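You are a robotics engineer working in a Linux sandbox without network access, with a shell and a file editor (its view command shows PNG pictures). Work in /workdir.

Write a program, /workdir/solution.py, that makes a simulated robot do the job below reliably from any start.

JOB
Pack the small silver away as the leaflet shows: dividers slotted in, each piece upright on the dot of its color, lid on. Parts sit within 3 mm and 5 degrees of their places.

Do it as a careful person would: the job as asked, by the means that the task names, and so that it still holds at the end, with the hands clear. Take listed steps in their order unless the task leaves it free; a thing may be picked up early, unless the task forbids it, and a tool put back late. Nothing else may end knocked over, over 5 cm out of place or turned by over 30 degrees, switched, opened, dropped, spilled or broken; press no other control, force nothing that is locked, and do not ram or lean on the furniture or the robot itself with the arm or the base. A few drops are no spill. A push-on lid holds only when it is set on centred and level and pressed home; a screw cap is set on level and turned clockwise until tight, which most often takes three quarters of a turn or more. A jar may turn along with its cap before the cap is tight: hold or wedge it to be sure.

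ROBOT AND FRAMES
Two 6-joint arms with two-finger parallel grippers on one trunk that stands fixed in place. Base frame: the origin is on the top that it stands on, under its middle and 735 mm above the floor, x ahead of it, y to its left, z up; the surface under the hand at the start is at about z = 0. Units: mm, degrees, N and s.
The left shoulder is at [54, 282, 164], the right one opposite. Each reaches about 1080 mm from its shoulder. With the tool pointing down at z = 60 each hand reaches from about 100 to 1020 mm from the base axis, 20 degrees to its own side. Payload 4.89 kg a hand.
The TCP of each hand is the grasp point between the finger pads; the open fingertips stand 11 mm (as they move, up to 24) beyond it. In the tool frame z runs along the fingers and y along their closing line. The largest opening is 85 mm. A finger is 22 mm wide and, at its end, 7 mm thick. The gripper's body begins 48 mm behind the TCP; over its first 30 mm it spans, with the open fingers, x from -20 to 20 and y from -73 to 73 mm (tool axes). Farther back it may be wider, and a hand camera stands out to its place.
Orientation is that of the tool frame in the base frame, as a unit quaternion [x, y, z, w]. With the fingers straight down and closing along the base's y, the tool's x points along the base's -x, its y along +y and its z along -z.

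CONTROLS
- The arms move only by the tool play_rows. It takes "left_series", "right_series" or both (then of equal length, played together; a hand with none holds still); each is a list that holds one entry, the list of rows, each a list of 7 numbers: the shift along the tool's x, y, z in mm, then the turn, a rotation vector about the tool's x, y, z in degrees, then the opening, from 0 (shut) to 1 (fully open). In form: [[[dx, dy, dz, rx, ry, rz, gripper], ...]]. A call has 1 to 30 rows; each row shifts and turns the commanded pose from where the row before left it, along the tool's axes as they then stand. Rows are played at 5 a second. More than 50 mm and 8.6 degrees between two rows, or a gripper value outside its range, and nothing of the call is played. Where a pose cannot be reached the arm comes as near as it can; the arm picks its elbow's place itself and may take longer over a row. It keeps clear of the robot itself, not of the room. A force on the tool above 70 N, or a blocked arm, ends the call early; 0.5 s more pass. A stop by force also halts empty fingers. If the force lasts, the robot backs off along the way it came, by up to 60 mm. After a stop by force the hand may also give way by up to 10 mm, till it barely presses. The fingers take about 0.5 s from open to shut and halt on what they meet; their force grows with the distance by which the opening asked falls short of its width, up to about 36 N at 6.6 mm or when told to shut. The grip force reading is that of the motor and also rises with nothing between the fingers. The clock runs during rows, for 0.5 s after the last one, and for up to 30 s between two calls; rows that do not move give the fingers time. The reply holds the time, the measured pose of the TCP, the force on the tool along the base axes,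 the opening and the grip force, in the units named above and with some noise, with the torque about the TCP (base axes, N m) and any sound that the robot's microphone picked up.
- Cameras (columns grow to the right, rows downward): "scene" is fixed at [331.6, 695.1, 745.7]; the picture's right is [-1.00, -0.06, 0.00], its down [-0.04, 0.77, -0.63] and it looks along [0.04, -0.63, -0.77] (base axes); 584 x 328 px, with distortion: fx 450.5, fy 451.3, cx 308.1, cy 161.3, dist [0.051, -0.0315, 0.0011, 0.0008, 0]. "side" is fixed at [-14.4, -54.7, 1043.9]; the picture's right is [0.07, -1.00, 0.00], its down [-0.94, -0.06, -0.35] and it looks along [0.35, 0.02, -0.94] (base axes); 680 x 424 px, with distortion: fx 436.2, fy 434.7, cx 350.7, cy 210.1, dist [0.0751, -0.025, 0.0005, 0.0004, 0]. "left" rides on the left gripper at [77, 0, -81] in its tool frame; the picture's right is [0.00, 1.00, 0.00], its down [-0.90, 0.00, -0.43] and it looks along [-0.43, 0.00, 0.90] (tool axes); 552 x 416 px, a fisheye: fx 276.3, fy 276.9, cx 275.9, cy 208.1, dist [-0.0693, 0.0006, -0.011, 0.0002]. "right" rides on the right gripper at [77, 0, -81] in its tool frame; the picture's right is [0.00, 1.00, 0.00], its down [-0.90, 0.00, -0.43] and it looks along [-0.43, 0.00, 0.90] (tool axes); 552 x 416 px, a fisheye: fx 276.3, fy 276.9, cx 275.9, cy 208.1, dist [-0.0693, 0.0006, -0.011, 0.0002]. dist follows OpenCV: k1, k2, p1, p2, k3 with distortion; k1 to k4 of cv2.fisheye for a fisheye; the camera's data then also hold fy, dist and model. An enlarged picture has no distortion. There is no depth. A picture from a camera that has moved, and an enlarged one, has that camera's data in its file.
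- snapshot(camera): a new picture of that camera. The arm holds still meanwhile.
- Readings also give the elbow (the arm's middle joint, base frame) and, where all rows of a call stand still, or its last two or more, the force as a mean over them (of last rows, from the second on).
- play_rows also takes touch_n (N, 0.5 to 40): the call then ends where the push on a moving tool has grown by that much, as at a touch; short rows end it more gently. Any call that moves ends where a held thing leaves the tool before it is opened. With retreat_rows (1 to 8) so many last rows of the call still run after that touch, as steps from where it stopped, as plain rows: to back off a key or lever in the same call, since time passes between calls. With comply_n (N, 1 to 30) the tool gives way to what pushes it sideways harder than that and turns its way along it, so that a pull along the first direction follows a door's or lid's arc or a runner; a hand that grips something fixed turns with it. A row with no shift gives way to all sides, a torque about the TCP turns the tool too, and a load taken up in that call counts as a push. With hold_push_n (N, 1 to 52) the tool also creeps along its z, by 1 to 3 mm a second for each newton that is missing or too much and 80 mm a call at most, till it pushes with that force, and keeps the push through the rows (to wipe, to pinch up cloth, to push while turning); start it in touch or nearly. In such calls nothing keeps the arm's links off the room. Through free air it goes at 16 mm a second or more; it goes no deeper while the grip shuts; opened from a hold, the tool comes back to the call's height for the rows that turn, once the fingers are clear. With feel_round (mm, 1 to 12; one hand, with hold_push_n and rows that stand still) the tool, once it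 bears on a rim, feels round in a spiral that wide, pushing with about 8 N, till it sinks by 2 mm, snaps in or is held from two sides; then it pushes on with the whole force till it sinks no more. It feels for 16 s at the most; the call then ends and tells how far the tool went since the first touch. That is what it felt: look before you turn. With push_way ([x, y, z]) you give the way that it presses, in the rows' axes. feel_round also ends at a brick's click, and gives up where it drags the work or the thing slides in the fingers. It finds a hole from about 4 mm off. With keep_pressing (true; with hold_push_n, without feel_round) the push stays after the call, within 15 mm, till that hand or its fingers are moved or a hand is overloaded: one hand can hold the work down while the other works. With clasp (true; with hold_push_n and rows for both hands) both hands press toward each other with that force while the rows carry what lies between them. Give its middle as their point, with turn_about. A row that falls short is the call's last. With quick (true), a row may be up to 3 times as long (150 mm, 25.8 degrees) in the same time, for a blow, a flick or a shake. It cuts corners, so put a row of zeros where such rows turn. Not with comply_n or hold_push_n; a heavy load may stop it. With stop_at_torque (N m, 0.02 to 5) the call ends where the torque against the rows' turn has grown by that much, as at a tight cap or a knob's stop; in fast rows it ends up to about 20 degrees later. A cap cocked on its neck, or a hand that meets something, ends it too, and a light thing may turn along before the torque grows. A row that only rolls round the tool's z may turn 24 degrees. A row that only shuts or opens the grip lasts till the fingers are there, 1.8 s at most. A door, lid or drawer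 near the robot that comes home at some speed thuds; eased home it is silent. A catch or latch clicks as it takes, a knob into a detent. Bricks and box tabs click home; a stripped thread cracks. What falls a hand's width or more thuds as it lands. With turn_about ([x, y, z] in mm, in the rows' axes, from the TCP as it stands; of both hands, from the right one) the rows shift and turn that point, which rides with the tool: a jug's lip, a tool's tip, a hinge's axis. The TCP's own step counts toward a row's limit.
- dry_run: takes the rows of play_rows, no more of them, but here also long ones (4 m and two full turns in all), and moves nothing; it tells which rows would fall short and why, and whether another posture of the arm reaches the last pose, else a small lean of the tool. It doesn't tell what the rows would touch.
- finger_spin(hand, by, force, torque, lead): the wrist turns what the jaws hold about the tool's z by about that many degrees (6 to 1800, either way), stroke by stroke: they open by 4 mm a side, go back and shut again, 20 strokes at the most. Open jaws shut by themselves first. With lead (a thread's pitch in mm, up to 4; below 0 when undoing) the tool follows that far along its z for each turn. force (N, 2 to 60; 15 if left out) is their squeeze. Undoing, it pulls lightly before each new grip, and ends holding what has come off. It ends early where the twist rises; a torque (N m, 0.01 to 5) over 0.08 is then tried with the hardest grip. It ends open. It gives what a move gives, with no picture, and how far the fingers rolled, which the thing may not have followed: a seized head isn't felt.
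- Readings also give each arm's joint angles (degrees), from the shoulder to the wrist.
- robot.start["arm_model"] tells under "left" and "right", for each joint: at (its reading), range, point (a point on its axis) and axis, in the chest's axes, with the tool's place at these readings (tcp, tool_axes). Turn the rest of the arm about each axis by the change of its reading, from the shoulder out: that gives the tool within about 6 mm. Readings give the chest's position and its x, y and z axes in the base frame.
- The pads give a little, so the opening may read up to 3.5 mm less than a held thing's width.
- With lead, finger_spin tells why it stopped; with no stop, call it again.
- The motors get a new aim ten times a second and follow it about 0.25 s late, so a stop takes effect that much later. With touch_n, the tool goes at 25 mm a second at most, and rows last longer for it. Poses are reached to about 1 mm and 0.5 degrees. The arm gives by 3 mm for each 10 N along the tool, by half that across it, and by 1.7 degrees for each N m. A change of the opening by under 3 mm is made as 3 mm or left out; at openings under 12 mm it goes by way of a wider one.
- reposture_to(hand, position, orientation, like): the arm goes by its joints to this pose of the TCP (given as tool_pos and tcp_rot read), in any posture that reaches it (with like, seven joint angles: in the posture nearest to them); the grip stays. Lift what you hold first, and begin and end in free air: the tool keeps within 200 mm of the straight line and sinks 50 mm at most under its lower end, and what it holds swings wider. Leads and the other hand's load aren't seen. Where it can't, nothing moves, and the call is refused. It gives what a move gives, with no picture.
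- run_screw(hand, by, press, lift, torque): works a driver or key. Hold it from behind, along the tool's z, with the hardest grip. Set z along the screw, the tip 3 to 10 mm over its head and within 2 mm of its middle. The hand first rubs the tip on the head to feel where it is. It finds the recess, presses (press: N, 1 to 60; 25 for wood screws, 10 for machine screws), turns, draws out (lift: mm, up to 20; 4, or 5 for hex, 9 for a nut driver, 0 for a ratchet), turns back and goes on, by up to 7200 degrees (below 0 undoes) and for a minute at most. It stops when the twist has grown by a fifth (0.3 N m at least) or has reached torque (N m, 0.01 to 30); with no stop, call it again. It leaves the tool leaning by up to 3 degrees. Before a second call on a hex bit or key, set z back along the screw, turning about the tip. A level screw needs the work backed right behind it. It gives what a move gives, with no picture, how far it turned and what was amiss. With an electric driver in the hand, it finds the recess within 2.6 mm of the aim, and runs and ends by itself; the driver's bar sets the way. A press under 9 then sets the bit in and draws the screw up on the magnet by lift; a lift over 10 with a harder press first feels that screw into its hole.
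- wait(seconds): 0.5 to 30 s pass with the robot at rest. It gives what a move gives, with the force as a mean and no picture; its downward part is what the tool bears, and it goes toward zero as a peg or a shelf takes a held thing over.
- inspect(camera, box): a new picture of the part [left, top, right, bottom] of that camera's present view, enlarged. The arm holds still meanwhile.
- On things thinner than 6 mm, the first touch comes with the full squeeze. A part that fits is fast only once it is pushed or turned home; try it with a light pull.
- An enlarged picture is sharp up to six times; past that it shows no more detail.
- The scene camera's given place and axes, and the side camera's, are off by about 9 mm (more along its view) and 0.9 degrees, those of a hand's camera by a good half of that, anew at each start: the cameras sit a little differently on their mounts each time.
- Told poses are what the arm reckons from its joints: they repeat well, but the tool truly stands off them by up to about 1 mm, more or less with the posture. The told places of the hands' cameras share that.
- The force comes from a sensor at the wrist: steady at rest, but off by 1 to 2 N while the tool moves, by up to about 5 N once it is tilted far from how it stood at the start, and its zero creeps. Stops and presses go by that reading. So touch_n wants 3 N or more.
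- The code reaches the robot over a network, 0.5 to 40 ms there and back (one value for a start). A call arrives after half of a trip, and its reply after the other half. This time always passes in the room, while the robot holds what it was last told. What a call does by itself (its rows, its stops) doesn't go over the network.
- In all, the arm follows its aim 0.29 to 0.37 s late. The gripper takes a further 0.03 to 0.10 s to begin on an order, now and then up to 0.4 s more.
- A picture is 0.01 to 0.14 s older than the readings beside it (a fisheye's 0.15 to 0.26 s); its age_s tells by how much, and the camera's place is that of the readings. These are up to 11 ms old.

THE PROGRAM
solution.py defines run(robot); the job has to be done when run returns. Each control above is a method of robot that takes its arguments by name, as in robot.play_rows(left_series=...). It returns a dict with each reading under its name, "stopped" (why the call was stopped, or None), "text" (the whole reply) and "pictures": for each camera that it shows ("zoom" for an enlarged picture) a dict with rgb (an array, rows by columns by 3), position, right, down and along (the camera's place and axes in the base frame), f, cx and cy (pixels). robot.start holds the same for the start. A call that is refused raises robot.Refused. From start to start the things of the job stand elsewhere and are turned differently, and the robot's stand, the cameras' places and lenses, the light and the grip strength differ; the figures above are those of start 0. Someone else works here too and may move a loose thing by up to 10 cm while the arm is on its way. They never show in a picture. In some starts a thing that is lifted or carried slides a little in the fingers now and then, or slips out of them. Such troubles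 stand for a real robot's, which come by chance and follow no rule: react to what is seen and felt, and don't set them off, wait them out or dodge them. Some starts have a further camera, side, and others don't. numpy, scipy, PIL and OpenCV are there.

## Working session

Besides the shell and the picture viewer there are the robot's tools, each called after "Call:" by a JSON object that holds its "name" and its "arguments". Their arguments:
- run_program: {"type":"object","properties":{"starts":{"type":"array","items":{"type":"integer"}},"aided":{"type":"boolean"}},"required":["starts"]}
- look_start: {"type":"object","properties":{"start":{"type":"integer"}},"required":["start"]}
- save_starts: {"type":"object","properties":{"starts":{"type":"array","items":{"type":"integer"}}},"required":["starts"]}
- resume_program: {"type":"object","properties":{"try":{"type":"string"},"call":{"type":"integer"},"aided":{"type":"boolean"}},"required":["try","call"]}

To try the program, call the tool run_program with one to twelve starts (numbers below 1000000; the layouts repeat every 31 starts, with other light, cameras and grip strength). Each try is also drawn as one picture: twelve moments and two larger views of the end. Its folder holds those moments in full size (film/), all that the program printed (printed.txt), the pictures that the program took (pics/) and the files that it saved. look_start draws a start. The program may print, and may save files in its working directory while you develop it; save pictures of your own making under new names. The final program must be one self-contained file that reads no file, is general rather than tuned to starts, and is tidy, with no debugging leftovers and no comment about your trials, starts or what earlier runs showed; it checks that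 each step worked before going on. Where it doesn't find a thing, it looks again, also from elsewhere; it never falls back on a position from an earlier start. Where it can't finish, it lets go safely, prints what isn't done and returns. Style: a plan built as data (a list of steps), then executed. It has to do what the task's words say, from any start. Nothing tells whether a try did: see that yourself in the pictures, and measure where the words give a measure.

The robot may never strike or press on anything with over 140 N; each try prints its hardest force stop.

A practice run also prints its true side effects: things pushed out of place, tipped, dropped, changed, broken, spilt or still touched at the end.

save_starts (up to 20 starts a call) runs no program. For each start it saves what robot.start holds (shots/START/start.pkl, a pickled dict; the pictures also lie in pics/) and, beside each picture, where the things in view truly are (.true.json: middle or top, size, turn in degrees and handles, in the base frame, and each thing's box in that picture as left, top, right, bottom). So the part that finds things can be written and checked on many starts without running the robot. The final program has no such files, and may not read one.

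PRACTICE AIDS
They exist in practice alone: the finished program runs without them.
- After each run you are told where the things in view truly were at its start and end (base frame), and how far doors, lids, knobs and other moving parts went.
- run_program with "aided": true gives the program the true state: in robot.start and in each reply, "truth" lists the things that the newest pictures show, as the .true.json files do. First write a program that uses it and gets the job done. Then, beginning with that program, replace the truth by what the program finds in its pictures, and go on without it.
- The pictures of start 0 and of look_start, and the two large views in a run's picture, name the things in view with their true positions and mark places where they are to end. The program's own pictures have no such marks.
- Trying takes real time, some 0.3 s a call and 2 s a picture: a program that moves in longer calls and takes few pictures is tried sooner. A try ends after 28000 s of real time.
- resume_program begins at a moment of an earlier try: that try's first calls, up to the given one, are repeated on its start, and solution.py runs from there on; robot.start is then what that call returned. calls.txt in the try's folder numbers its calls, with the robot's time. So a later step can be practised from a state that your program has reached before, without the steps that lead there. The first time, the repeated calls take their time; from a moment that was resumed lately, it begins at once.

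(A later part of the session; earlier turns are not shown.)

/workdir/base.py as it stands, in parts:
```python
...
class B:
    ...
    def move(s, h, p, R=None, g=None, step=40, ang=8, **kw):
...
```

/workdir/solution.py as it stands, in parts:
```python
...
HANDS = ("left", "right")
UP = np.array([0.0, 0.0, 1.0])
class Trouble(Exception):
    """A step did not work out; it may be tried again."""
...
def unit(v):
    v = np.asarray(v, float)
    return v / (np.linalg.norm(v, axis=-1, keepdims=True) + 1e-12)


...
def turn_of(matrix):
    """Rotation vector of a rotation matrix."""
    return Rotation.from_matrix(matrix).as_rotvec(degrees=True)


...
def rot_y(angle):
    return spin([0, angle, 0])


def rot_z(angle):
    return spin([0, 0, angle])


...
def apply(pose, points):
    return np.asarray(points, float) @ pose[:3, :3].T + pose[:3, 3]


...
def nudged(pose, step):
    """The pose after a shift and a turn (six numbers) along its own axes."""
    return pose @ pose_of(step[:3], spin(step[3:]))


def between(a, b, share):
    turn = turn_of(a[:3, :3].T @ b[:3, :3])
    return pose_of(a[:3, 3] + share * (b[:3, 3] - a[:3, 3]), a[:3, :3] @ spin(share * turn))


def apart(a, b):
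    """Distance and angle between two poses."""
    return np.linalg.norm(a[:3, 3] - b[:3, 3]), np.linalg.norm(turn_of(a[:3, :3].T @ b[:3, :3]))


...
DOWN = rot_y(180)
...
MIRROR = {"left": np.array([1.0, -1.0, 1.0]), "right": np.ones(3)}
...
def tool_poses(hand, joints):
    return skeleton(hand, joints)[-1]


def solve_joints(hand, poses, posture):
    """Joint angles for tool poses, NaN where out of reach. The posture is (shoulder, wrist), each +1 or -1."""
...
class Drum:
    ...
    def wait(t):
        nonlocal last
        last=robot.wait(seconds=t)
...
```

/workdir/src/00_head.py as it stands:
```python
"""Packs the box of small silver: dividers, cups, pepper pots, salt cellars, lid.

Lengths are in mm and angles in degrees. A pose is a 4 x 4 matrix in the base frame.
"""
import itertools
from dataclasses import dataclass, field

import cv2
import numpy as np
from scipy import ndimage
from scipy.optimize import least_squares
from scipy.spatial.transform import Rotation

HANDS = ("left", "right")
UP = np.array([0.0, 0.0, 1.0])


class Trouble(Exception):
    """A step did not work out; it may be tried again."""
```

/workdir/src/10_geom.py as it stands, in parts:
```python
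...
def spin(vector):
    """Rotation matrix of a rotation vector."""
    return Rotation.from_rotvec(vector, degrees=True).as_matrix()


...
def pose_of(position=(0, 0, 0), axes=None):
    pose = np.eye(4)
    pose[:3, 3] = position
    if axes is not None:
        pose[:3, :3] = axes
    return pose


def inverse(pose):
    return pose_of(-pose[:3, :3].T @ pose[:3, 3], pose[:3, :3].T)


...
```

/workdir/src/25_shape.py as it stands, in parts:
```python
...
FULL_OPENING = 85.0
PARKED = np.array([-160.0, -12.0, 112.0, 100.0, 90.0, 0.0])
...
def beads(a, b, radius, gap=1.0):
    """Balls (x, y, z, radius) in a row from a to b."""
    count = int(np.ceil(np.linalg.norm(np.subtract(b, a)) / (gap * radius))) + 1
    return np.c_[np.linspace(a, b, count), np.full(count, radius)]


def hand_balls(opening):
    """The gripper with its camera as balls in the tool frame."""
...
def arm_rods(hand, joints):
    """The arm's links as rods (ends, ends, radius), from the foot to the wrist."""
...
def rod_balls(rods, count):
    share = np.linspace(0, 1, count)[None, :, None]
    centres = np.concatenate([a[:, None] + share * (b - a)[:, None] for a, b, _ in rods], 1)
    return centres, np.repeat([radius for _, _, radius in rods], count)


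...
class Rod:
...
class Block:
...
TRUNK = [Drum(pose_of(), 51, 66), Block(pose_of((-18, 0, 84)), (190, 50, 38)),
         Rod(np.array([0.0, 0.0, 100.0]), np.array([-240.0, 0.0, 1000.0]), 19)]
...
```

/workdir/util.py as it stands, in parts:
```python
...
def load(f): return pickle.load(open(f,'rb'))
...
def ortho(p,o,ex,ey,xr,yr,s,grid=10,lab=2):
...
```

```bash
cd /workdir; cat > t1.py <<'E'
exec(''.join(open(f'src/{f}').read() for f in ('00_head.py','10_geom.py','20_arm.py')))
import pickle
np.set_printoptions(precision=3,suppress=True)
V=pickle.load(open('runs/008_start0/views.pkl','rb')); ims=[]
for h,T,p in V:
        C=pose_of(p['position'],np.array([p['right'],p['down'],p['along']]).T)
        M=inverse(T)@C; print(h,M[:3,3],M[:3,0],M[:3,2],p['f'],p['cx'],p['cy'])
        ims.append(cv2.resize(p['rgb'],(276,276),interpolation=cv2.INTER_AREA)[...,::-1])
cv2.imwrite('tmp/a.png',np.vstack([np.hstack(ims[:6]),np.hstack(ims[6:])]))
E
python t1.py
```

```text
left [ 76.5   0.5 -81. ] [-0.     1.     0.001] [-0.43  -0.001  0.903] 128.7 275.8 275.8
left [ 76.233   0.278 -81.196] [0.001 1.    0.   ] [-0.432 -0.     0.902] 128.7 275.8 275.8
left [ 76.229  -0.712 -81.288] [0.001 1.    0.   ] [-0.429  0.     0.904] 128.7 275.8 275.8
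left [ 76.828   0.628 -80.764] [0. 1. 0.] [-0.432  0.     0.902] 128.7 275.8 275.8
left [ 77.583   0.246 -81.2  ] [ 0.  1. -0.] [-0.431  0.001  0.902] 128.7 275.8 275.8
left [ 76.285   0.278 -80.939] [-0.     1.     0.001] [-0.429 -0.001  0.903] 128.7 275.8 275.8
right [ 77.597   0.766 -81.1  ] [-0.002  1.     0.001] [-0.431 -0.002  0.903] 128.7 275.8 275.8
right [ 77.143   0.366 -81.066] [ 0.001  1.    -0.   ] [-0.431  0.     0.902] 128.7 275.8 275.8
right [ 76.565   0.308 -81.026] [0.002 1.    0.   ] [-0.431  0.     0.903] 128.7 275.8 275.8
right [ 77.116  -0.399 -81.013] [0.001 1.    0.001] [-0.431 -0.     0.903] 128.7 275.8 275.8
right [ 76.673  -0.04  -81.304] [-0.     1.     0.001] [-0.431 -0.001  0.902] 128.7 275.8 275.8
right [ 77.3     0.552 -81.088] [0.001 1.    0.002] [-0.429 -0.001  0.903] 128.7 275.8 275.8
```

View /workdir/tmp/a.png

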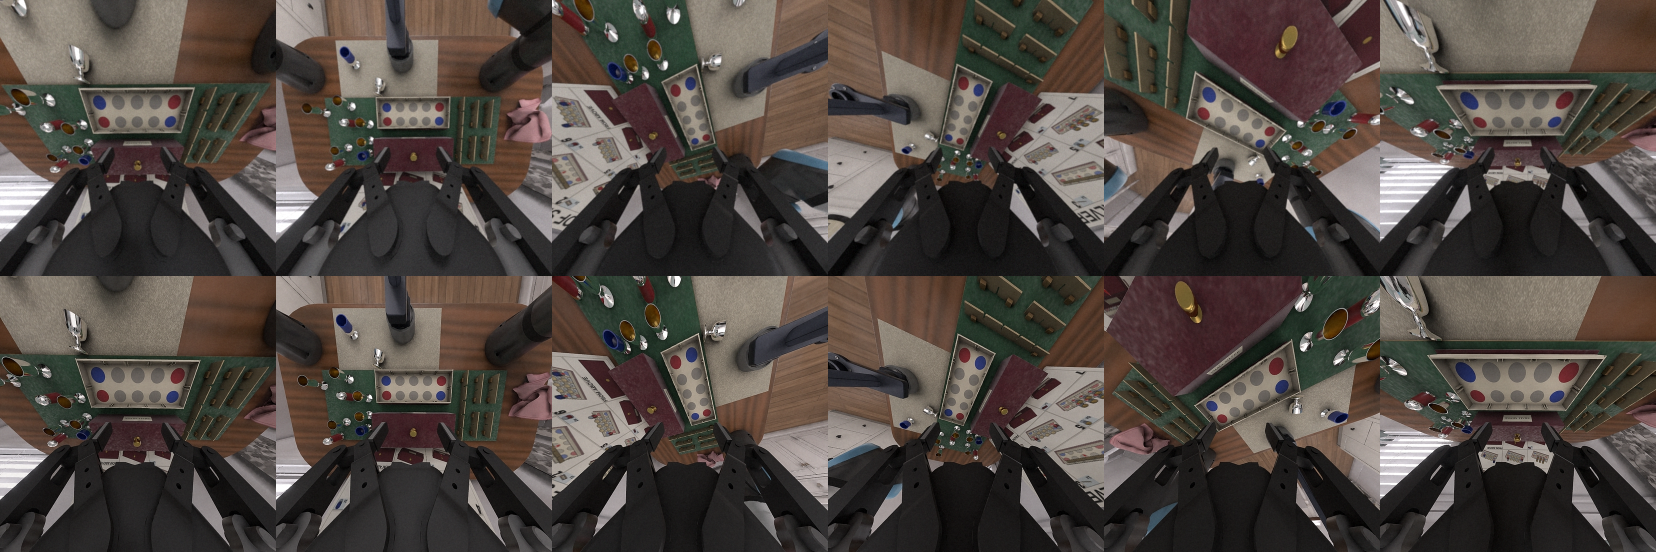

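```bash
cd /workdir; cat >> src/25_shape.py <<'E'
def other_than(hand):
    return HANDS[1 - HANDS.index(hand)]


def balls_at(poses, balls):
    return np.einsum("nij,kj->nki", poses[:, :3, :3], balls[:, :3]) + poses[:, None, :3, 3]


def gap_to(solids, centres, radii):
    """For each row of balls, the least gap to any of the solids."""
    gap = np.full(len(centres), 999.0)
    for solid in solids:
        gap = np.minimum(gap, (solid.distance(centres) - radii).min(1))
    return gap


def own_gap(hand, joints, other_joints):
    """Room left beyond what the robot insists on between this arm and the rest of itself."""
    rods = arm_rods(hand, joints)
    own = [Rod(a[:, None], b[:, None], radius) for a, b, radius in rods]
    other = [Rod(a[0], b[0], radius) for a, b, radius in arm_rods(other_than(hand), other_joints)]
    grip = balls_at(tool_poses(hand, joints), HAND_HULL), HAND_HULL[:, 3]
    wrist, links = rod_balls(rods[5:], 4), rod_balls(rods[2:5], 9)
    return np.min([gap_to(other + own[:3] + own[4:5], *grip) - 22, gap_to(TRUNK[2:3], *grip) - 10,
                   gap_to(other + own[:2] + TRUNK[2:3], *wrist) - 16, gap_to(other + TRUNK[2:3], *links) - 20], 0)


HAND_HULL = np.concatenate(
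    [beads((0, 0, -120), (0, 0, -220), 41), [(81, 0, -98, 20), (-43, 0, -92, 18), (0, 0, -75, 30)]]
    + [beads((0, 47 * side, 4), (0, 51 * side, -25), 11) for side in (-1, 1)]
    + [beads((0, 62 * side, -40), (0, 58 * side, -76), 16) for side in (-1, 1)])


E
cat > src/30_cam.py <<'E'
# ---------------------------------------------------------------- cameras

NOMINAL_MOUNT = pose_of((77, 0, -81), rot_y(-25.5) @ rot_z(90))


@dataclass
class Lens:
    focal: np.ndarray
    centre: np.ndarray
    fisheye: np.ndarray = None

    @staticmethod
    def of(picture):
        return Lens(np.array([picture["f"], picture.get("fy", picture["f"])]),
                    np.array([picture["cx"], picture["cy"]]),
                    picture["dist"] if picture.get("model") == "fisheye" else None)

    def bent(self, angle):
        return angle * np.polyval([*self.fisheye[::-1], 1], angle ** 2)

    def pixels(self, local):
        """Pixels of points given in the camera's axes; what it can't see lands far outside."""
        if self.fisheye is None:
            flat = local[..., :2] / np.maximum(local[..., 2:], 1e-3)
        else:
            off = np.hypot(local[..., :1], local[..., 1:2]) + 1e-9
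            angle = np.arctan2(off, local[..., 2:])
            flat = local[..., :2] / off * np.where(angle < 1.08, self.bent(angle), 9)
        return np.clip(self.centre + self.focal * flat, -9000, 9000)

    def rays(self, pixels):
        flat = (np.asarray(pixels, float) - self.centre) / self.focal
        if self.fisheye is None:
            return unit(np.concatenate([flat, np.ones_like(flat[..., :1])], -1))
        off = np.linalg.norm(flat, axis=-1, keepdims=True) + 1e-9
        angles = np.linspace(0, 1.25, 500)
        angle = np.interp(off, self.bent(angles), angles)
        return np.concatenate([flat / off * np.sin(angle), np.cos(angle)], -1)


def sample(image, pixels):
    """The image's values at an array of pixels with at least two axes before the last."""
    grid = np.asarray(pixels, np.float32)
    flat = grid.reshape(len(grid), -1, 2)
    values = cv2.remap(image, flat[..., 0], flat[..., 1], cv2.INTER_LINEAR, borderMode=cv2.BORDER_CONSTANT)
    return values.reshape(grid.shape[:-1] + image.shape[2:])


class View:
    """A picture from a hand's camera with the camera's pose."""

    def __init__(self, picture, hand, tool, opening, correction):
        self.hand, self.tool, self.lens = hand, tool, Lens.of(picture)
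        self.rgb = picture["rgb"].astype(np.float32)
        axes = np.array([picture["right"], picture["down"], picture["along"]]).T
        self.told = pose_of(picture["position"], Rotation.from_matrix(axes).as_matrix())
        self.correct(correction)
        self.open_view = self.free_pixels(opening)

    def correct(self, correction):
        self.pose = nudged(self.told, correction)
        self.eye, self.to_camera = self.pose[:3, 3], inverse(self.pose)

    def free_pixels(self, opening):
        """1 where neither the hand itself nor the lens's rim is in the way."""
        height, width = self.rgb.shape[:2]
        columns, rows = np.meshgrid(np.arange(1.5, width, 4), np.arange(1.5, height, 4))
        rays = self.lens.rays(np.dstack([columns, rows]))
        balls = hand_balls(opening)
        centres = apply(self.to_camera @ self.tool, balls[:, :3])
        ranges = np.linalg.norm(centres, axis=1)
        far = ranges > balls[:, 3] + 25
        limit = np.sqrt(1 - ((balls[far, 3] + 2.5) / ranges[far]) ** 2)
        free = (rays @ unit(centres[far]).T < limit).all(-1) & (rays[..., 2] > 0.49)
        free = cv2.resize(free.astype(np.float32), (width, height), interpolation=cv2.INTER_LINEAR)
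        free[[0, -1]] = free[:, [0, -1]] = 0
        return free

    def pixels(self, points):
        return self.lens.pixels(apply(self.to_camera, points))

    def rays(self, pixels):
        return self.lens.rays(pixels) @ self.pose[:3, :3].T

    def on_level(self, pixels, z):
        rays = self.rays(pixels)
        return self.eye + rays * (z - self.eye[2]) / np.minimum(rays[..., 2:], -1e-3)

    def scale(self, point):
        """Pixels for each mm at this point."""
        return self.lens.focal[0] / np.linalg.norm(point - self.eye)

    def sees(self, points):
        return sample(self.open_view, self.pixels(points)[None])[0] > 0.99

    def colours(self, points):
        return sample(self.rgb, self.pixels(points)[None])[0]


@dataclass
class Chart:
    """A level grid of places on which pictures are laid out as seen from straight above."""
    low: tuple
    high: tuple
    step: float

    def places(self, z):
        x, y = np.meshgrid(*[np.arange(a, b, self.step) for a, b in zip(self.low, self.high)])
        return np.dstack([x, y, np.full_like(x, z, dtype=float)])

    def place(self, column, row, z):
        return np.array([self.low[0] + column * self.step, self.low[1] + row * self.step, z])

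    def lay_out(self, view, z, image=None):
        pixels = view.pixels(self.places(z))
        return sample(view.rgb if image is None else image, pixels), sample(view.open_view, pixels) > 0.99


# ---------------------------------------------------------------- fitting outlines to pictures

@dataclass
class Edges:
    """Points on a thing's edges, a direction along each edge, and a direction across it.

    The picture's colour, weighed by `tint`, falls in the direction `out`; without a tint any change counts."""
    points: np.ndarray
    along: np.ndarray
    out: np.ndarray
    tint: np.ndarray

    @staticmethod
    def of(points, along, out, tint=(0, 0, 0)):
        return Edges(*[np.broadcast_to(np.asarray(v, float), np.shape(points)) for v in (points, along, out, tint)])

    @staticmethod
    def join(parts):
        return Edges(*[np.concatenate(column) for column in zip(*[vars(part).values() for part in parts])])

    def only(self, keep):
        return Edges(*[column[keep] for column in vars(self).values()])


BRIGHT = np.ones(3) / 3


def circle_edges(centre, radius, tint, count=36):
    angles = np.arange(count) * 2 * np.pi / count
    out = np.c_[np.cos(angles), np.sin(angles), np.zeros(count)]
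    return Edges.of(np.add(centre, radius * out), np.cross(UP, out), out, tint)


def line_edges(a, b, out, tint=(0, 0, 0), spacing=4.0):
    count = max(2, int(np.linalg.norm(np.subtract(b, a)) / spacing))
    return Edges.of(np.linspace(a, b, 2 * count + 1)[1::2], unit(np.subtract(b, a)), out, tint)


@dataclass
class Sighting:
    """Where a view shows edge points of a thing: a pixel and a normal for each."""
    view: View
    edges: Edges
    pixels: np.ndarray
    normals: np.ndarray
    scale: np.ndarray
    sought: int

    def misses(self, pose):
        """How far the points lie off the edges that were seen, in mm, with the thing at this pose."""
        return ((self.view.pixels(apply(pose, self.edges.points)) - self.pixels) * self.normals).sum(1) / self.scale


def seek_edges(view, pose, edges, reach, least=0.07):
    """Looks up to `reach` mm to either side of each edge point for the edge in the picture."""
    points = apply(pose, edges.points)
    pixels = view.pixels(points)
    along = unit(view.pixels(points + edges.along @ pose[:3, :3].T) - pixels)
    normals = along[:, ::-1] * (1, -1)
    normals *= np.sign(((view.pixels(points + edges.out @ pose[:3, :3].T) - pixels) * normals).sum(1))[:, None]
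    scale = view.lens.focal[0] / np.linalg.norm(points - view.eye, axis=1)
    span = int(np.ceil(reach * np.median(scale))) + 4
    steps = np.arange(-span, span + 1.0)
    across = pixels[:, None] + steps[:, None] * normals[:, None]
    shown = (sample(view.open_view, across[:, [span - 3, span, span + 3]]) > 0.99).all(1)
    width = np.clip(0.5 * np.median(scale), 1, 3)
    strip = np.mean([sample(view.rgb, across + k * width * along[:, None]) for k in (-1, -0.5, 0, 0.5, 1)], 0)
    fall = -3 * ndimage.gaussian_filter1d(strip, 1.1, axis=1, order=1, mode="nearest")
    tinted = np.abs(edges.tint).sum(1, keepdims=True) > 0
    score = np.where(tinted, np.einsum("nsc,nc->ns", fall, edges.tint), np.linalg.norm(fall, axis=2) / 1.7)
    score = score / (strip.mean((1, 2))[:, None] + 15) * (sample(view.open_view, across) > 0.99)
    best = 1 + (score * (1 - 0.5 * (steps / span) ** 2))[:, 1:-1].argmax(1)
    before, peak, after = (score[np.arange(len(best)), best + k] for k in (-1, 0, 1))
    offset = steps[best] + np.clip((after - before) / (2 * (2 * peak - before - after) + 1e-9), -0.5, 0.5)
    keep = shown & (peak > least) & (peak >= np.maximum(before, after)) & (np.abs(offset) < span - 2)
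    found = pixels + offset[:, None] * normals
    return Sighting(view, edges.only(keep), found[keep], normals[keep], scale[keep], int(shown.sum()))


def fit_pose(views, pose, edges_for, slack, reaches):
    """Moves the pose till the thing's edges meet those in the views; also gives the share of edges that do.

    `slack` tells how freely the pose may go along and about its own axes, 0 for not at all."""
    slack = np.asarray(slack, float)
    free = slack > 0
    step = np.zeros(6)
    for reach in reaches:
        now = nudged(pose, step)
        sightings = [seek_edges(view, now, edges_for(view, now), reach) for view in views]

        def misses(values):
            step[free] = values
            trial = nudged(pose, step)
            return np.concatenate([s.misses(trial) for s in sightings] + [0.3 * values / slack[free]])

        step[free] = least_squares(misses, step[free].copy(), loss="cauchy", f_scale=max(0.15, reach / 5),
                                   diff_step=None, x_scale=slack[free], max_nfev=25).x
    now = nudged(pose, step)
    met = sum((np.abs(s.misses(now)) < np.maximum(0.45, 0.9 / s.scale)).sum() for s in sightings)
    return now, met / max(20, sum(s.sought for s in sightings))


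E
cat > src/40_rig.py <<'E'
# ---------------------------------------------------------------- driving the robot

POSTURE = (1, 1)
READY = np.array([0.0, -12.0, 104.0, 92.0, 90.0, 0.0])
NO_LOAD = np.zeros((0, 4))


class Slipped(Trouble):
    """The held thing has left the fingers."""


def line(a, b, stride=30.0, swing=6.0):
    """Poses on the straight way from a (left out) to b."""
    distance, angle = apart(a, b)
    count = int(max(1, np.ceil(distance / stride), np.ceil(angle / swing)))
    return [between(a, b, (k + 1) / count) for k in range(count)]


def joint_steps(hand, corners, stride, swing):
    """Joint angles along straight legs between the corners, the first one included."""
    steps = [corners[:1]]
    for a, b in zip(corners, corners[1:]):
        probe = tool_poses(hand, np.linspace(a, b, 9))
        distance, angle = np.max([apart(p, q) for p, q in zip(probe, probe[1:])], 0) * 8
        count = int(np.ceil(max(distance / stride, angle / swing, np.abs(b - a).max() / swing, 1)))
        steps.append(np.linspace(a, b, count + 1)[1:])
    return np.concatenate(steps)


class Arm:
    """One arm: its readings, the pose it was last sent to, and its camera."""

    def __init__(self, robot, hand):
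        self.robot, self.hand, self.reading = robot, hand, robot.start
        self.lens = Lens.of(robot.start["pictures"][hand])
        self.frame = np.array(robot.start["pictures"][hand]["rgb"].shape[1::-1])
        self.correction = np.zeros(6)
        self.calibrated = False
        self.aim, self.jaw, self.settled = self.pose, 1.0, True

    def read(self, name):
        return np.array(self.reading[f"{self.hand}_{name}"], float)

    @property
    def pose(self):
        return pose_of(self.read("tool_pos"), Rotation.from_quat(self.read("tcp_rot")).as_matrix())

    @property
    def joints(self):
        return np.delete(self.read("joint angles"), 2)

    @property
    def opening(self):
        return float(self.read("opening"))

    @property
    def mount(self):
        return nudged(NOMINAL_MOUNT, self.correction)

    def series(self, poses):
        steps = [inverse(a) @ b for a, b in zip([self.aim, *poses], poses)]
        return {f"{self.hand}_series": [[[*s[:3, 3].tolist(), *turn_of(s[:3, :3]).tolist(), self.jaw] for s in steps]]}

    def can_follow(self, poses):
        """Asks the robot whether it would get through these poses."""
        poses = poses[::-1][::int(np.ceil(len(poses) / 30))][::-1]
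        try:
            return "fall short" not in self.robot.dry_run(**self.series(poses))["text"]
        except self.robot.Refused:
            return False

    def play(self, poses, **options):
        """Goes through the poses. Gives True if a touch that was asked for ended the move."""
        self.settled = False
        for first in range(0, len(poses), 30):
            part = poses[first:first + 30]
            self.reading = self.robot.play_rows(**self.series(part), **options)
            why = self.reading["stopped"]
            self.aim = self.pose if why else part[-1]
            if why and "as was asked" in why:
                return True
            if why:
                raise Trouble(f"the {self.hand} arm was {why}")
        return False

    def slide(self, pose, stride=30.0, **options):
        return self.play(line(self.aim, pose, stride), **options)

    def settle(self):
        """Lets the arm come to rest in free air and takes its pose from the readings."""
        if not self.settled:
            self.reading = self.robot.wait(seconds=0.5)
            self.aim, self.settled = self.pose, True

    def go_exactly(self, pose):
        for _ in range(3):
            self.settle()
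            distance, angle = apart(self.aim, pose)
            if distance < 0.35 and angle < 0.2:
                return
            if distance > 6 and _ > 0:
                raise Trouble(f"the {self.hand} arm does not get to its pose")
            self.slide(pose)
        self.settle()

    def grip(self, opening):
        self.jaw = float(np.clip(opening / FULL_OPENING, 0, 1))
        self.play([self.aim] * 2)
        return self.opening

    def view_of(self, picture):
        return View(picture, self.hand, self.pose, self.opening, self.correction)

    def snapshot(self):
        self.settle()
        return self.view_of(self.robot.snapshot(camera=self.hand)["pictures"][self.hand])

    def close_up(self, points):
        """An enlarged picture that takes in these points as far as the camera sees them."""
        self.settle()
        local = apply(inverse(self.pose @ self.mount), points)
        offsets = np.clip(self.lens.pixels(local), 0, self.frame) - self.lens.centre
        low, high = offsets.min(0) - 2, offsets.max(0) + 2
        shrink = min(1, 0.92 * self.lens.focal[0] / np.linalg.norm(np.maximum(np.abs(low), np.abs(high))))
        low, high = (np.clip(self.lens.centre + shrink * corner, 0, self.frame) for corner in (low, high))
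        if (high - low).min() < 12:
            return self.snapshot()
        box = [int(v) for v in (*low, *high)]
        return self.view_of(self.robot.inspect(camera=self.hand, box=box)["pictures"]["zoom"])


def ball_points(centre, radius):
    """Points all round a ball."""
    ways = np.array([way for way in itertools.product((-1, 0, 1), repeat=3) if any(way)])
    return np.add(centre, radius * unit(ways))


def room_gap(hand, joints, balls, solids):
    """The least gap between the solids and the arm with these balls at its tool, for rows of joint angles."""
    links = rod_balls(arm_rods(hand, joints)[4:], 5)
    return np.minimum(gap_to(solids, balls_at(tool_poses(hand, joints), balls), balls[:, 3]),
                      gap_to(solids, *links) - 5)


def find_way(hand, start, goal, other_joints, balls, solids, seed=0):
    """Corners of a way through free air, in joint angles: straight, or by way of one or two higher poses."""
    def gaps(joints):
        return np.c_[own_gap(hand, joints, other_joints), room_gap(hand, joints, balls, solids)]

    needed = np.minimum(gaps(np.array([start, goal])).min(0) - 1, (0, 4))

    def is_free(a, b):
        return (gaps(joint_steps(hand, np.array([a, b]), 14, 5)) >= needed).all()

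    if seed == 0 and is_free(start, goal):
        return np.array([start, goal])
    random = np.random.default_rng(seed)
    shares = random.uniform(-0.1, 1.1, (400, 1)) + random.normal(0, 0.15, (400, 6))
    poses = tool_poses(hand, start + np.clip(shares, -0.1, 1.1) * (goal - start))
    spread = np.linspace(0.15, 1, 400)[:, None]
    poses[:, :3, 3] += spread * (random.normal(0, 110, (400, 3)) * (1, 1, 0.5) + (40, 0, 130))
    stops = solve_joints(hand, poses, POSTURE)
    stops = stops[~np.isnan(stops).any(1) & (np.abs(stops[:, 4] - 90) < 75)]
    stops = np.r_[stops[(gaps(stops) >= needed).all(1)][:80], [READY]]
    from_start, to_goal = [], []
    for stop in stops:
        early, late = is_free(start, stop), is_free(stop, goal)
        if early and late:
            return np.array([start, stop, goal])
        for a, b in [(stop, b) for b in to_goal[-4:] if early] + [(a, stop) for a in from_start[-4:] if late]:
            if is_free(a, b):
                return np.array([start, a, b, goal])
        from_start += [stop] * early
        to_goal += [stop] * late
    return None


E
cat > dev_common.py <<'E'
import pickle, time
np.set_printoptions(precision=2,suppress=True,linewidth=150)
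SLAB=[Block(pose_of((300,0,0)),(1200,1800,200)),Block(pose_of((640,0,100),rot_y(35)),(150,700,400))]+TRUNK
def goq(A,h,q):
    a=A[h]; o=A[other_than(h)]
    way=find_way(h,a.joints,q,o.joints,hand_balls(85),SLAB)
    a.settle()
    a.play(list(tool_poses(h,joint_steps(h,way,42,7.5))[1:]))
def goT(A,h,T):
    q=solve_joints(h,T,POSTURE)[0]
    if np.isnan(q).any() or own_gap(h,q,A[other_than(h)].joints)[0]<0: print('cannot',T[:3,3]); return False
    goq(A,h,q); return True
def camT(target,yaw,tilt,dist,off=10):
    R=rot_z(yaw)@rot_y(tilt)@DOWN
    cam=np.array(target,float)-dist*(R@rot_y(-off)@UP)
    return pose_of(cam-R@[77,0,-81],R)
def pack(v): 
    return dict(hand=v.hand,tool=v.tool,told=v.told,lens=(v.lens.focal,v.lens.centre,v.lens.fisheye),rgb=v.rgb.astype(np.uint8),free=(v.open_view*255).astype(np.uint8))
def unpack(d,corr=np.zeros(6)):
    v=View.__new__(View); v.hand=d['hand']; v.tool=d['tool']; v.told=d['told']; v.lens=Lens(*d['lens']); v.rgb=d['rgb'].astype(np.float32); v.open_view=d['free'].astype(np.float32)/255; v.correct(corr); return v
E
cat > t4.py <<'E'
def run(robot):
    A={h:Arm(robot,h) for h in HANDS}; views=[]
    for h,o in (('left','right'),('right','left')):
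        goq(A,o,PARKED); 
        for yaw,tilt,dist in ((0,0,230),(0,20,300),(70,0,300),(-70,0,300),(150*MIRROR[h][1],0,230),(0,-20,200),(90,0,170),(-90,0,170)):
            t=time.time()
            if not goT(A,h,camT([253,47,16],yaw,tilt,dist)): continue
            t1=time.time()
            views.append(pack(A[h].close_up([[253+a,47+b,16] for a in (-70,70) for b in (-150,150)])))
            print(h,yaw,tilt,round(t1-t,1),round(time.time()-t1,1),views[-1]['lens'][0])
    pickle.dump(views,open('views.pkl','wb'))
E
cat > mk.sh <<'E'
#!/bin/bash
cat src/*.py dev_common.py "$@" > solution.py
E
./mk.sh t4.py
```

```text
(no output)
```

Call:
{"name": "run_program", "arguments": {"starts": [0,1]}}

```text
start 0: the program ran to its end; ended at 102 s after 54 calls; force stops 0; side effects: none; picture: runs/009_start0/film.png
truly, at the start (base frame, mm): long divider middle [315.0, 257.0, 23.0], turned 0.0 degrees; short divider middle [240.0, 317.0, 23.0], turned 0.0 degrees; short divider middle [240.0, 377.0, 23.0], turned 0.0 degrees; short divider middle [390.0, 317.0, 23.0], turned 0.0 degrees; short divider middle [390.0, 377.0, 23.0], turned 0.0 degrees; salt cellar middle [17.0, -204.0, 24.0], turned 162.0 degrees; cordial cup middle [124.0, -98.0, 19.0], turned 73.0 degrees; cordial cup middle [384.0, -266.0, 36.0], turned -84.0 degrees; cordial cup middle [351.0, -158.0, 36.0], turned -90.0 degrees; pepper pot middle [272.0, -229.0, 36.0], turned -135.0 degrees; pepper pot middle [456.0, -307.0, 36.0], turned 31.0 degrees; cordial cup middle [195.0, -233.0, 36.0], turned -90.0 degrees; cordial cup middle [222.0, -349.0, 36.0], turned -117.0 degrees; cordial cup middle [275.0, -157.0, 36.0], turned -24.0 degrees; salt cellar middle [412.0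, -168.0, 32.0], turned 82.0 degrees; storage box lid middle [403.0, 47.0, 52.0], turned -90.0 degrees
truly, at the end (base frame, mm): long divider middle [315.0, 257.0, 23.0], turned 0.0 degrees; short divider middle [240.0, 317.0, 23.0], turned 0.0 degrees; short divider middle [240.0, 377.0, 23.0], turned 0.0 degrees; short divider middle [390.0, 317.0, 23.0], turned 0.0 degrees; short divider middle [390.0, 377.0, 23.0], turned 0.0 degrees; salt cellar middle [17.0, -204.0, 24.0], turned 162.0 degrees; cordial cup middle [124.0, -98.0, 19.0], turned 73.0 degrees; cordial cup middle [384.0, -266.0, 36.0], turned -84.0 degrees; cordial cup middle [351.0, -158.0, 36.0], turned -90.0 degrees; pepper pot middle [272.0, -229.0, 36.0], turned -135.0 degrees; pepper pot middle [456.0, -307.0, 36.0], turned 31.0 degrees; cordial cup middle [195.0, -233.0, 36.0], turned -90.0 degrees; cordial cup middle [222.0, -349.0, 36.0], turned -117.0 degrees; cordial cup middle [275.0, -157.0, 36.0], turned -24.0 degrees; salt cellar middle [412.0, -168.0, 32.0], turned 82.0 degrees; storage box lid middle [403.0, 47.0, 52.0], turned -90.0 degrees
left 0 0 0.8 0.9 [343.5 343.5]
left 0 20 0.5 0.9 [482. 482.]
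left 70 0 0.9 0.9 [415.1 415.1]
left -70 0 1.3 1.0 [415.9 415.9]
left -150.0 0 0.9 0.9 [284.6 284.6]
left 0 -20 1.4 1.1 [256.2 256.2]
left 90 0 1.0 1.0 [222.6 222.6]
left -90 0 1.7 1.0 [222.6 222.6]
right 0 0 3.7 0.9 [345.5 345.5]
right 0 20 0.5 0.9 [481.1 481.1]
right 70 0 1.0 0.9 [413.8 413.8]
right -70 0 1.5 1.0 [413.6 413.6]
right 150.0 0 2.0 1.1 [284.8 284.8]
right 0 -20 1.7 1.1 [257.9 257.9]
right 90 0 1.0 1.0 [222.6 222.6]
right -90 0 1.6 1.0 [222.6 222.6]

start 1: the program ran to its end; ended at 101 s after 54 calls; force stops 0; side effects: none; picture: runs/009_start1/film.png
truly, at the start (base frame, mm): long divider middle [315.0, 257.0, 23.0], turned 0.0 degrees; short divider middle [240.0, 317.0, 23.0], turned 0.0 degrees; short divider middle [240.0, 377.0, 23.0], turned 0.0 degrees; short divider middle [390.0, 317.0, 23.0], turned 0.0 degrees; short divider middle [390.0, 377.0, 23.0], turned 0.0 degrees; salt cellar middle [80.0, -83.0, 24.0], turned 89.0 degrees; cordial cup middle [165.0, -186.0, 36.0], turned -136.0 degrees; cordial cup middle [467.0, -267.0, 36.0], turned 123.0 degrees; cordial cup middle [351.0, -158.0, 36.0], turned -90.0 degrees; pepper pot middle [267.0, -212.0, 36.0], turned -81.0 degrees; pepper pot middle [392.0, -301.0, 36.0], turned 71.0 degrees; cordial cup middle [97.0, -293.0, 19.0], turned -83.0 degrees; cordial cup middle [273.0, -308.0, 36.0], turned -90.0 degrees; cordial cup middle [212.0, -288.0, 36.0], turned 133.0 degrees; salt cellar middle [429.0, -158.0, 32.0], turned -90.0 degrees; storage box lid middle [403.0, 47.0, 52.0], turned -90.0 degrees
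truly, at the end (base frame, mm): long divider middle [315.0, 257.0, 23.0], turned 0.0 degrees; short divider middle [240.0, 317.0, 23.0], turned 0.0 degrees; short divider middle [240.0, 377.0, 23.0], turned 0.0 degrees; short divider middle [390.0, 317.0, 23.0], turned 0.0 degrees; short divider middle [390.0, 377.0, 23.0], turned 0.0 degrees; salt cellar middle [80.0, -83.0, 24.0], turned 89.0 degrees; cordial cup middle [165.0, -186.0, 36.0], turned -136.0 degrees; cordial cup middle [467.0, -267.0, 36.0], turned 123.0 degrees; cordial cup middle [351.0, -158.0, 36.0], turned -90.0 degrees; pepper pot middle [267.0, -212.0, 36.0], turned -81.0 degrees; pepper pot middle [392.0, -301.0, 36.0], turned 71.0 degrees; cordial cup middle [97.0, -293.0, 19.0], turned -83.0 degrees; cordial cup middle [273.0, -308.0, 36.0], turned -90.0 degrees; cordial cup middle [212.0, -288.0, 36.0], turned 133.0 degrees; salt cellar middle [429.0, -158.0, 32.0], turned -90.0 degrees; storage box lid middle [403.0, 47.0, 52.0], turned -90.0 degrees
left 0 0 0.7 0.9 [344.5 344.5]
left 0 20 0.5 1.1 [478.7 478.7]
left 70 0 0.8 0.9 [413. 413.]
left -70 0 1.3 0.9 [414.6 414.6]
left -150.0 0 0.9 0.8 [284.6 284.6]
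left 0 -20 1.4 0.9 [255.8 255.8]
left 90 0 1.0 0.9 [222.6 222.6]
left -90 0 1.7 1.0 [222.6 222.6]
right 0 0 3.5 0.9 [345.1 345.1]
right 0 20 0.5 0.9 [481.1 481.1]
right 70 0 0.9 0.9 [413.8 413.8]
right -70 0 1.4 0.9 [413.3 413.3]
right 150.0 0 2.5 1.1 [283.2 283.2]
right 0 -20 1.6 1.1 [255.8 255.8]
right 90 0 1.0 1.0 [222.6 222.6]
right -90 0 2.0 1.0 [222.6 222.6]
```

```bash
cd /workdir; cat > lib.py <<'E'
import glob
exec(''.join(open(f).read() for f in sorted(glob.glob('/workdir/src/*.py'))+['/workdir/dev_common.py']))
def draw(v,pose,edges,im=None,col=(255,255,0),s=1):
    if im is None: im=cv2.resize((255*(v.rgb/255)**0.75).astype(np.uint8),None,fx=s,fy=s,interpolation=cv2.INTER_CUBIC)
    for p in v.pixels(apply(pose,edges.points)):
        cv2.circle(im,tuple(int(x) for x in ((p+.5)*s-.5)*16),16,col,-1,cv2.LINE_AA,4)
    return im
def save(name,ims,cols=3,size=None):
    if size: ims=[cv2.resize(i,(size,int(i.shape[0]*size/i.shape[1])),interpolation=cv2.INTER_AREA) for i in ims]
    h=max(i.shape[0] for i in ims);w=max(i.shape[1] for i in ims)
    o=np.zeros((h*((len(ims)+cols-1)//cols),w*cols,3),np.uint8)
    for k,i in enumerate(ims): o[k//cols*h:k//cols*h+i.shape[0],k%cols*w:k%cols*w+i.shape[1]]=np.clip(i,0,255)
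    cv2.imwrite('/workdir/tmp/'+name,o[...,::-1])
E
cat > t5.py <<'E'
from lib import *
for run in ('009_start0','009_start1'):
  D=pickle.load(open(f'runs/{run}/views.pkl','rb'))
  for hand in HANDS:
   for variant in (0,1,2):
    V=[unpack(d) for d in D if d['hand']==hand]
    if variant>=1:
        for v in V: v.told=v.tool@NOMINAL_MOUNT if variant==1 else pose_of(v.tool[:3,3]+v.told[:3,:3]@NOMINAL_MOUNT[:3,:3].T@[77,0,-81],v.told[:3,:3])
    def model(px,py,r): return Edges.join([circle_edges((i*px,j*py,0),r,BRIGHT*-1) for i in (-.5,.5) for j in range(-2,3)])
    x=np.r_[np.zeros(6),253,47,16,0,0,0,58,58,19.]
    for reach in (7,5,3,1.5,1):
        for v in V: v.correct(x[:6])
        P=pose_of(x[6:9],spin(x[9:12])); E=model(*x[12:]); idx=Edges(E.points,E.along,E.out,E.tint); idx.tint=idx.tint.copy()
        S=[seek_edges(v,P,E,reach) for v in V]
        keys=[np.array([np.argmin(np.abs(E.points-p).sum(1)) for p in s.edges.points]) for s in S]
        def f(x):
            P=pose_of(x[6:9],spin(x[9:12])); E=model(*x[12:]); out=[]
            for s,k in zip(S,keys):
                s.view.correct(x[:6]); s.edges.points=E.points[k]; out.append(s.misses(P))
            return np.concatenate(out)
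        x=least_squares(f,x,loss='cauchy',f_scale=max(.3,reach/4)).x
    r=f(x); print(run,hand,variant,x,'n',len(r),'mad',np.median(np.abs(r)).round(3))
E
python t5.py
```

```text
009_start0 left 0 [  1.43   5.39  -2.47   0.03   0.13   0.55 241.21  46.96  19.73  -0.04  -0.25  -0.1   71.29  57.97  19.83] n 1757 mad 0.126
009_start0 left 1 [  1.36   6.42  -3.52   0.14   0.14   0.5  241.43  46.73  20.48  -0.01   0.29  -0.09  73.21  58.06  19.75] n 1398 mad 0.218
009_start0 left 2 [  1.39   3.94   0.83   0.11  -0.08   0.9  241.15  46.74  18.22  -0.    -1.29  -0.48  69.87  57.26  18.89] n 924 mad 0.655
009_start0 right 0 [  0.51   6.79 -15.8   -0.11  -0.95   0.26 246.8   44.7   36.73  -0.1   -0.81  -1.    60.86  58.88  20.22] n 791 mad 0.146
009_start0 right 1 [  0.     7.31 -10.78   0.19  -0.57  -0.53 246.52  44.64  35.2   -0.14  -1.16  -0.13  60.1   58.13  19.98] n 772 mad 0.122
009_start0 right 2 [  1.47   7.38  -8.37   0.34  -1.31   0.63 246.39  44.8   35.07  -0.14  -1.34  -1.49  59.51  57.56  19.79] n 790 mad 0.125
009_start1 left 0 [ -6.6   -3.96 -15.33  -1.85   0.04   3.13 247.89  46.16  25.44   1.76   0.42  -2.83  60.34  58.3   20.01] n 1066 mad 0.077
009_start1 left 1 [ -5.44  -3.57 -14.97  -1.8    0.68   0.24 246.55  45.1   25.55   1.68  -0.26   0.08  60.32  58.29  20.  ] n 1051 mad 0.07
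009_start1 left 2 [ -6.02  -4.02 -14.71  -1.8    0.59   0.78 246.97  44.89  25.19   1.68  -0.11  -0.47  60.31  58.28  20.  ] n 1050 mad 0.068
009_start1 right 0 [  2.85  -9.23  31.37   0.42  -1.69   3.64 247.79  46.34  -0.23   1.76   0.81  -3.66  58.89  56.93  19.51] n 822 mad 0.194
009_start1 right 1 [  9.27 -22.53  29.73  -1.43  -4.49   5.29 242.61  45.6   -6.89   0.96  -1.15  -6.79  59.27  57.27  19.63] n 1115 mad 0.118
009_start1 right 2 [  3.39 -17.88  40.21  -0.32  -2.95   5.58 246.12  45.04  -3.82   2.26   0.08  -5.92  56.03  54.14  18.56] n 903 mad 0.277
```

```bash
cd /workdir; cat > t5.py <<'E'
from lib import *
D=pickle.load(open(f'runs/009_start0/views.pkl','rb'))
ch=Chart((160,-120),(340,215),0.6)
save('a.png',[ch.lay_out(unpack(d),18)[0]*1.3 for d in D[:4]+D[8:9]],5)
E
python t5.py
```

```text
(no output)
```

View /workdir/tmp/a.png

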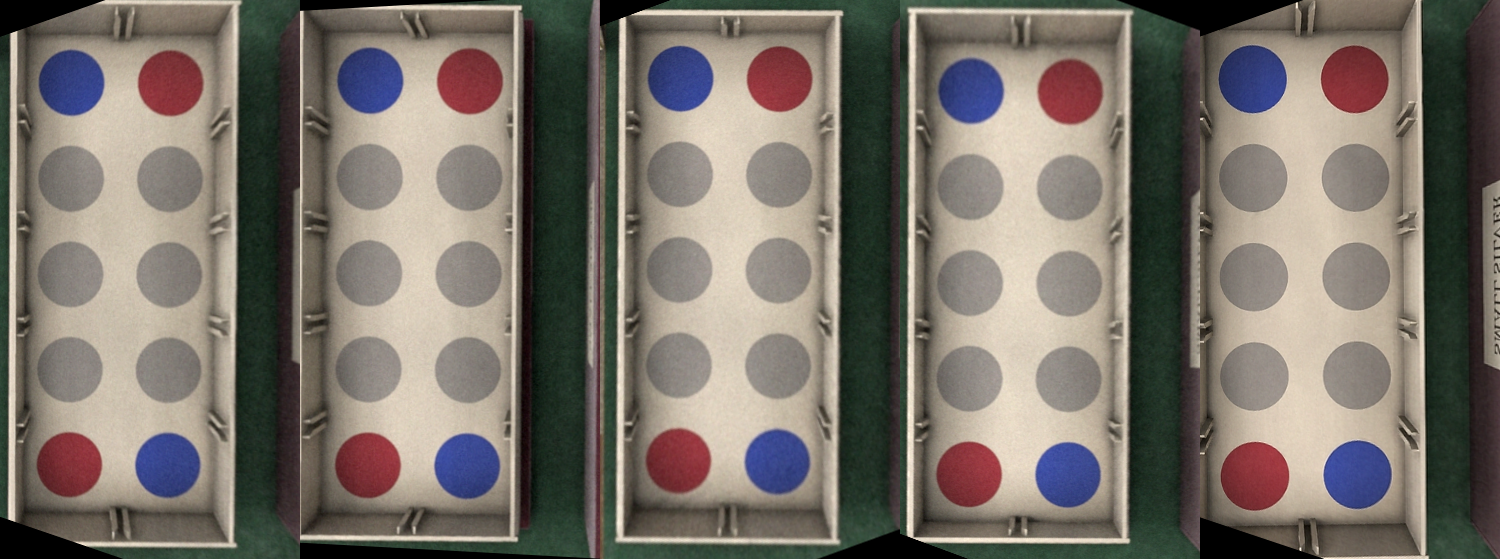

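```bash
cd /workdir; cat > t5.py <<'E'
from lib import *
def model(px,py,r): return Edges.join([circle_edges((i*px,j*py,0),r,BRIGHT*-1) for i in (-.5,.5) for j in range(-2,3)])
for run in ('009_start0','009_start1'):
  D=pickle.load(open(f'runs/{run}/views.pkl','rb'))
  for hand in HANDS:
   V=[unpack(d) for d in D if d['hand']==hand]
   E=model(60,58.3,20); S=[]
   for v in V:
        P,sh=fit_pose([v],pose_of((235,47,18)),lambda v,p:E,(9,9,9,1,1,1),(9,9,5,3,1.5))
        S.append(seek_edges(v,P,E,1.2))
   keys=[np.array([np.argmin(np.abs(E.points-p).sum(1)) for p in s.edges.points]) for s in S]
   told=[v.told for v in V]
   for variant in (0,1,2):
    for v,t in zip(V,told): v.told=t if variant==0 else v.tool@NOMINAL_MOUNT if variant==1 else pose_of(v.tool[:3,3]+t[:3,:3]@NOMINAL_MOUNT[:3,:3].T@[77,0,-81],t[:3,:3])
    x=np.r_[np.zeros(6),235,47,18,0,0,0,60,58,20.]
    def f(x):
            P=pose_of(x[6:9],spin(x[9:12])); E=model(*x[12:]); out=[]
            for s,k in zip(S,keys):
                s.view.correct(x[:6]); s.edges.points=E.points[k]; out.append(s.misses(P))
            return np.concatenate(out)
    x=least_squares(f,x,loss='soft_l1',f_scale=.5).x
    r=f(x); print(run,hand,variant,x,'n',len(r),'mad',np.median(np.abs(r)).round(3))
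E
python t5.py
```

```text
009_start0 left 0 [  1.4    5.41  -2.54   0.03   0.14   0.53 235.55  46.97  19.51  -0.05   0.03  -0.08  59.98  58.02  19.84] n 2808 mad 0.097
009_start0 left 1 [  1.42   6.76  -3.5    0.2    0.09   0.63 234.78  46.77  20.9   -0.     0.1   -0.22  60.02  58.02  19.85] n 2808 mad 0.171
009_start0 left 2 [  1.29   6.24  -3.07   0.12   0.16   0.53 234.78  46.74  20.34  -0.03   0.06  -0.07  60.01  58.03  19.85] n 2808 mad 0.11
009_start0 right 0 [  2.62   6.71   6.63  -0.83  -0.19  -0.53 234.74  46.94  20.48  -0.06   0.07   0.04  59.94  58.    19.93] n 2793 mad 0.098
009_start0 right 1 [  2.55   7.3    5.49  -0.81  -0.17  -0.47 234.94  46.62  20.94  -0.03   0.06  -0.01  60.19  58.2   20.01] n 2793 mad 0.132
009_start0 right 2 [  2.52   7.02   5.83  -0.83  -0.2   -0.35 234.96  46.52  20.64  -0.06   0.05  -0.13  60.15  58.17  20.  ] n 2793 mad 0.115
009_start1 left 0 [  5.79   0.43  -6.46  -0.02   0.59   0.61 235.94  47.82  19.3   -0.03   0.01  -0.3   59.9   57.96  19.88] n 2857 mad 0.093
009_start1 left 1 [  5.92   0.79  -7.11  -0.02   0.63   0.35 235.24  47.02  19.96   0.01   0.01  -0.01  60.    58.04  19.91] n 2857 mad 0.104
009_start1 left 2 [  5.84   0.93  -7.19   0.01   0.63   0.41 235.32  46.98  20.14  -0.04  -0.01  -0.09  59.98  58.01  19.9 ] n 2857 mad 0.072
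009_start1 right 0 [  3.9   -4.93   3.47  -0.24  -0.42  -0.09 234.44  47.1   20.26  -0.04   0.03  -0.15  59.96  58.01  19.88] n 2821 mad 0.103
009_start1 right 1 [  3.52  -4.99   3.34  -0.33  -0.35   0.02 234.93  47.1   20.45   0.03  -0.01  -0.22  59.96  58.    19.88] n 2821 mad 0.119
009_start1 right 2 [  3.64  -5.2    3.82  -0.3   -0.41   0.08 234.95  46.93  19.98   0.    -0.01  -0.32  59.93  57.97  19.87] n 2821 mad 0.104
```

```bash
cd /workdir; python - <<'E'
import re
s=open('src/30_cam.py').read()
s=s.replace('''        self.hand, self.tool, self.lens = hand, tool, Lens.of(picture)
        self.rgb = picture["rgb"].astype(np.float32)
        axes = np.array([picture["right"], picture["down"], picture["along"]]).T
        self.told = pose_of(picture["position"], Rotation.from_matrix(axes).as_matrix())
''','''        self.hand, self.lens = hand, Lens.of(picture)
        self.rgb = picture["rgb"].astype(np.float32)
        axes = Rotation.from_matrix(np.array([picture["right"], picture["down"], picture["along"]]).T).as_matrix()
        self.tool = pose_of(tool[:3, 3], axes @ NOMINAL_MOUNT[:3, :3].T)
''').replace("nudged(self.told, correction)","nudged(self.tool @ NOMINAL_MOUNT, correction)")
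open('src/30_cam.py','w').write(s)
s=open('dev_common.py').read()
s=s.replace("told=v.told,","corr=v.correction,").replace("v.told=d['told']; ","").replace("def unpack(d,corr=np.zeros(6)):","def unpack(d,corr=None):\n    if corr is None: corr=d.get('corr',np.zeros(6))")
open('dev_common.py','w').write(s)
s=open('src/30_cam.py').read()
s=s.replace('''    def correct(self, correction):
''','''    def correct(self, correction):
        self.correction = correction
''')
open('src/30_cam.py','w').write(s)
E
cat > t5.py <<'E'
from lib import *
import util
corr={'left':np.array([1.4,5.41,-2.54,0.03,0.14,0.53]),'right':np.array([2.62,6.71,6.63,-.83,-.19,-.53])}
def pic(f,h):
    p=util.load(f); C=nudged(pose_of(p['position'],np.array([p['right'],p['down'],p['along']]).T),corr[h])
    p=dict(p,position=C[:3,3],right=C[:3,0],down=C[:3,1],along=C[:3,2]); return p
R='runs/004_start0/'
a=util.ortho(pic(R+'c0.pkl','left'),[235.5,47+149,0],[1,0,0],[0,0,-1],(-80,80),(-70,10),5,grid=5)
b=util.ortho(pic(R+'c3.pkl','left'),[235.5,47-141,0],[1,0,0],[0,0,-1],(-80,80),(-70,10),5,grid=5)
c=util.ortho(pic(R+'c2.pkl','left'),[315.5,258.5,0],[1,0,0],[0,0,-1],(-160,0),(-50,10),5,grid=5)
d=util.ortho(pic(R+'d1.pkl','left'),[240.5,318.5,0],[1,0,0],[0,0,-1],(-80,80),(-50,10),5,grid=5)
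e=util.ortho(pic(R+'b3.pkl','left'),[235.5,47,50],[0,1,0],[1,0,0],(-10,70),(-75,-35),10,grid=5,lab=1)
f=util.ortho(pic(R+'b2.pkl','left'),[235.5,47,50],[1,0,0],[0,1,0],(-10,70),(125,165),10,grid=5,lab=1)
save('a.png',[i[...,::-1] for i in (a,b,c,d,e,f)],2)
E
python t5.py
```

```text
(no output)
```

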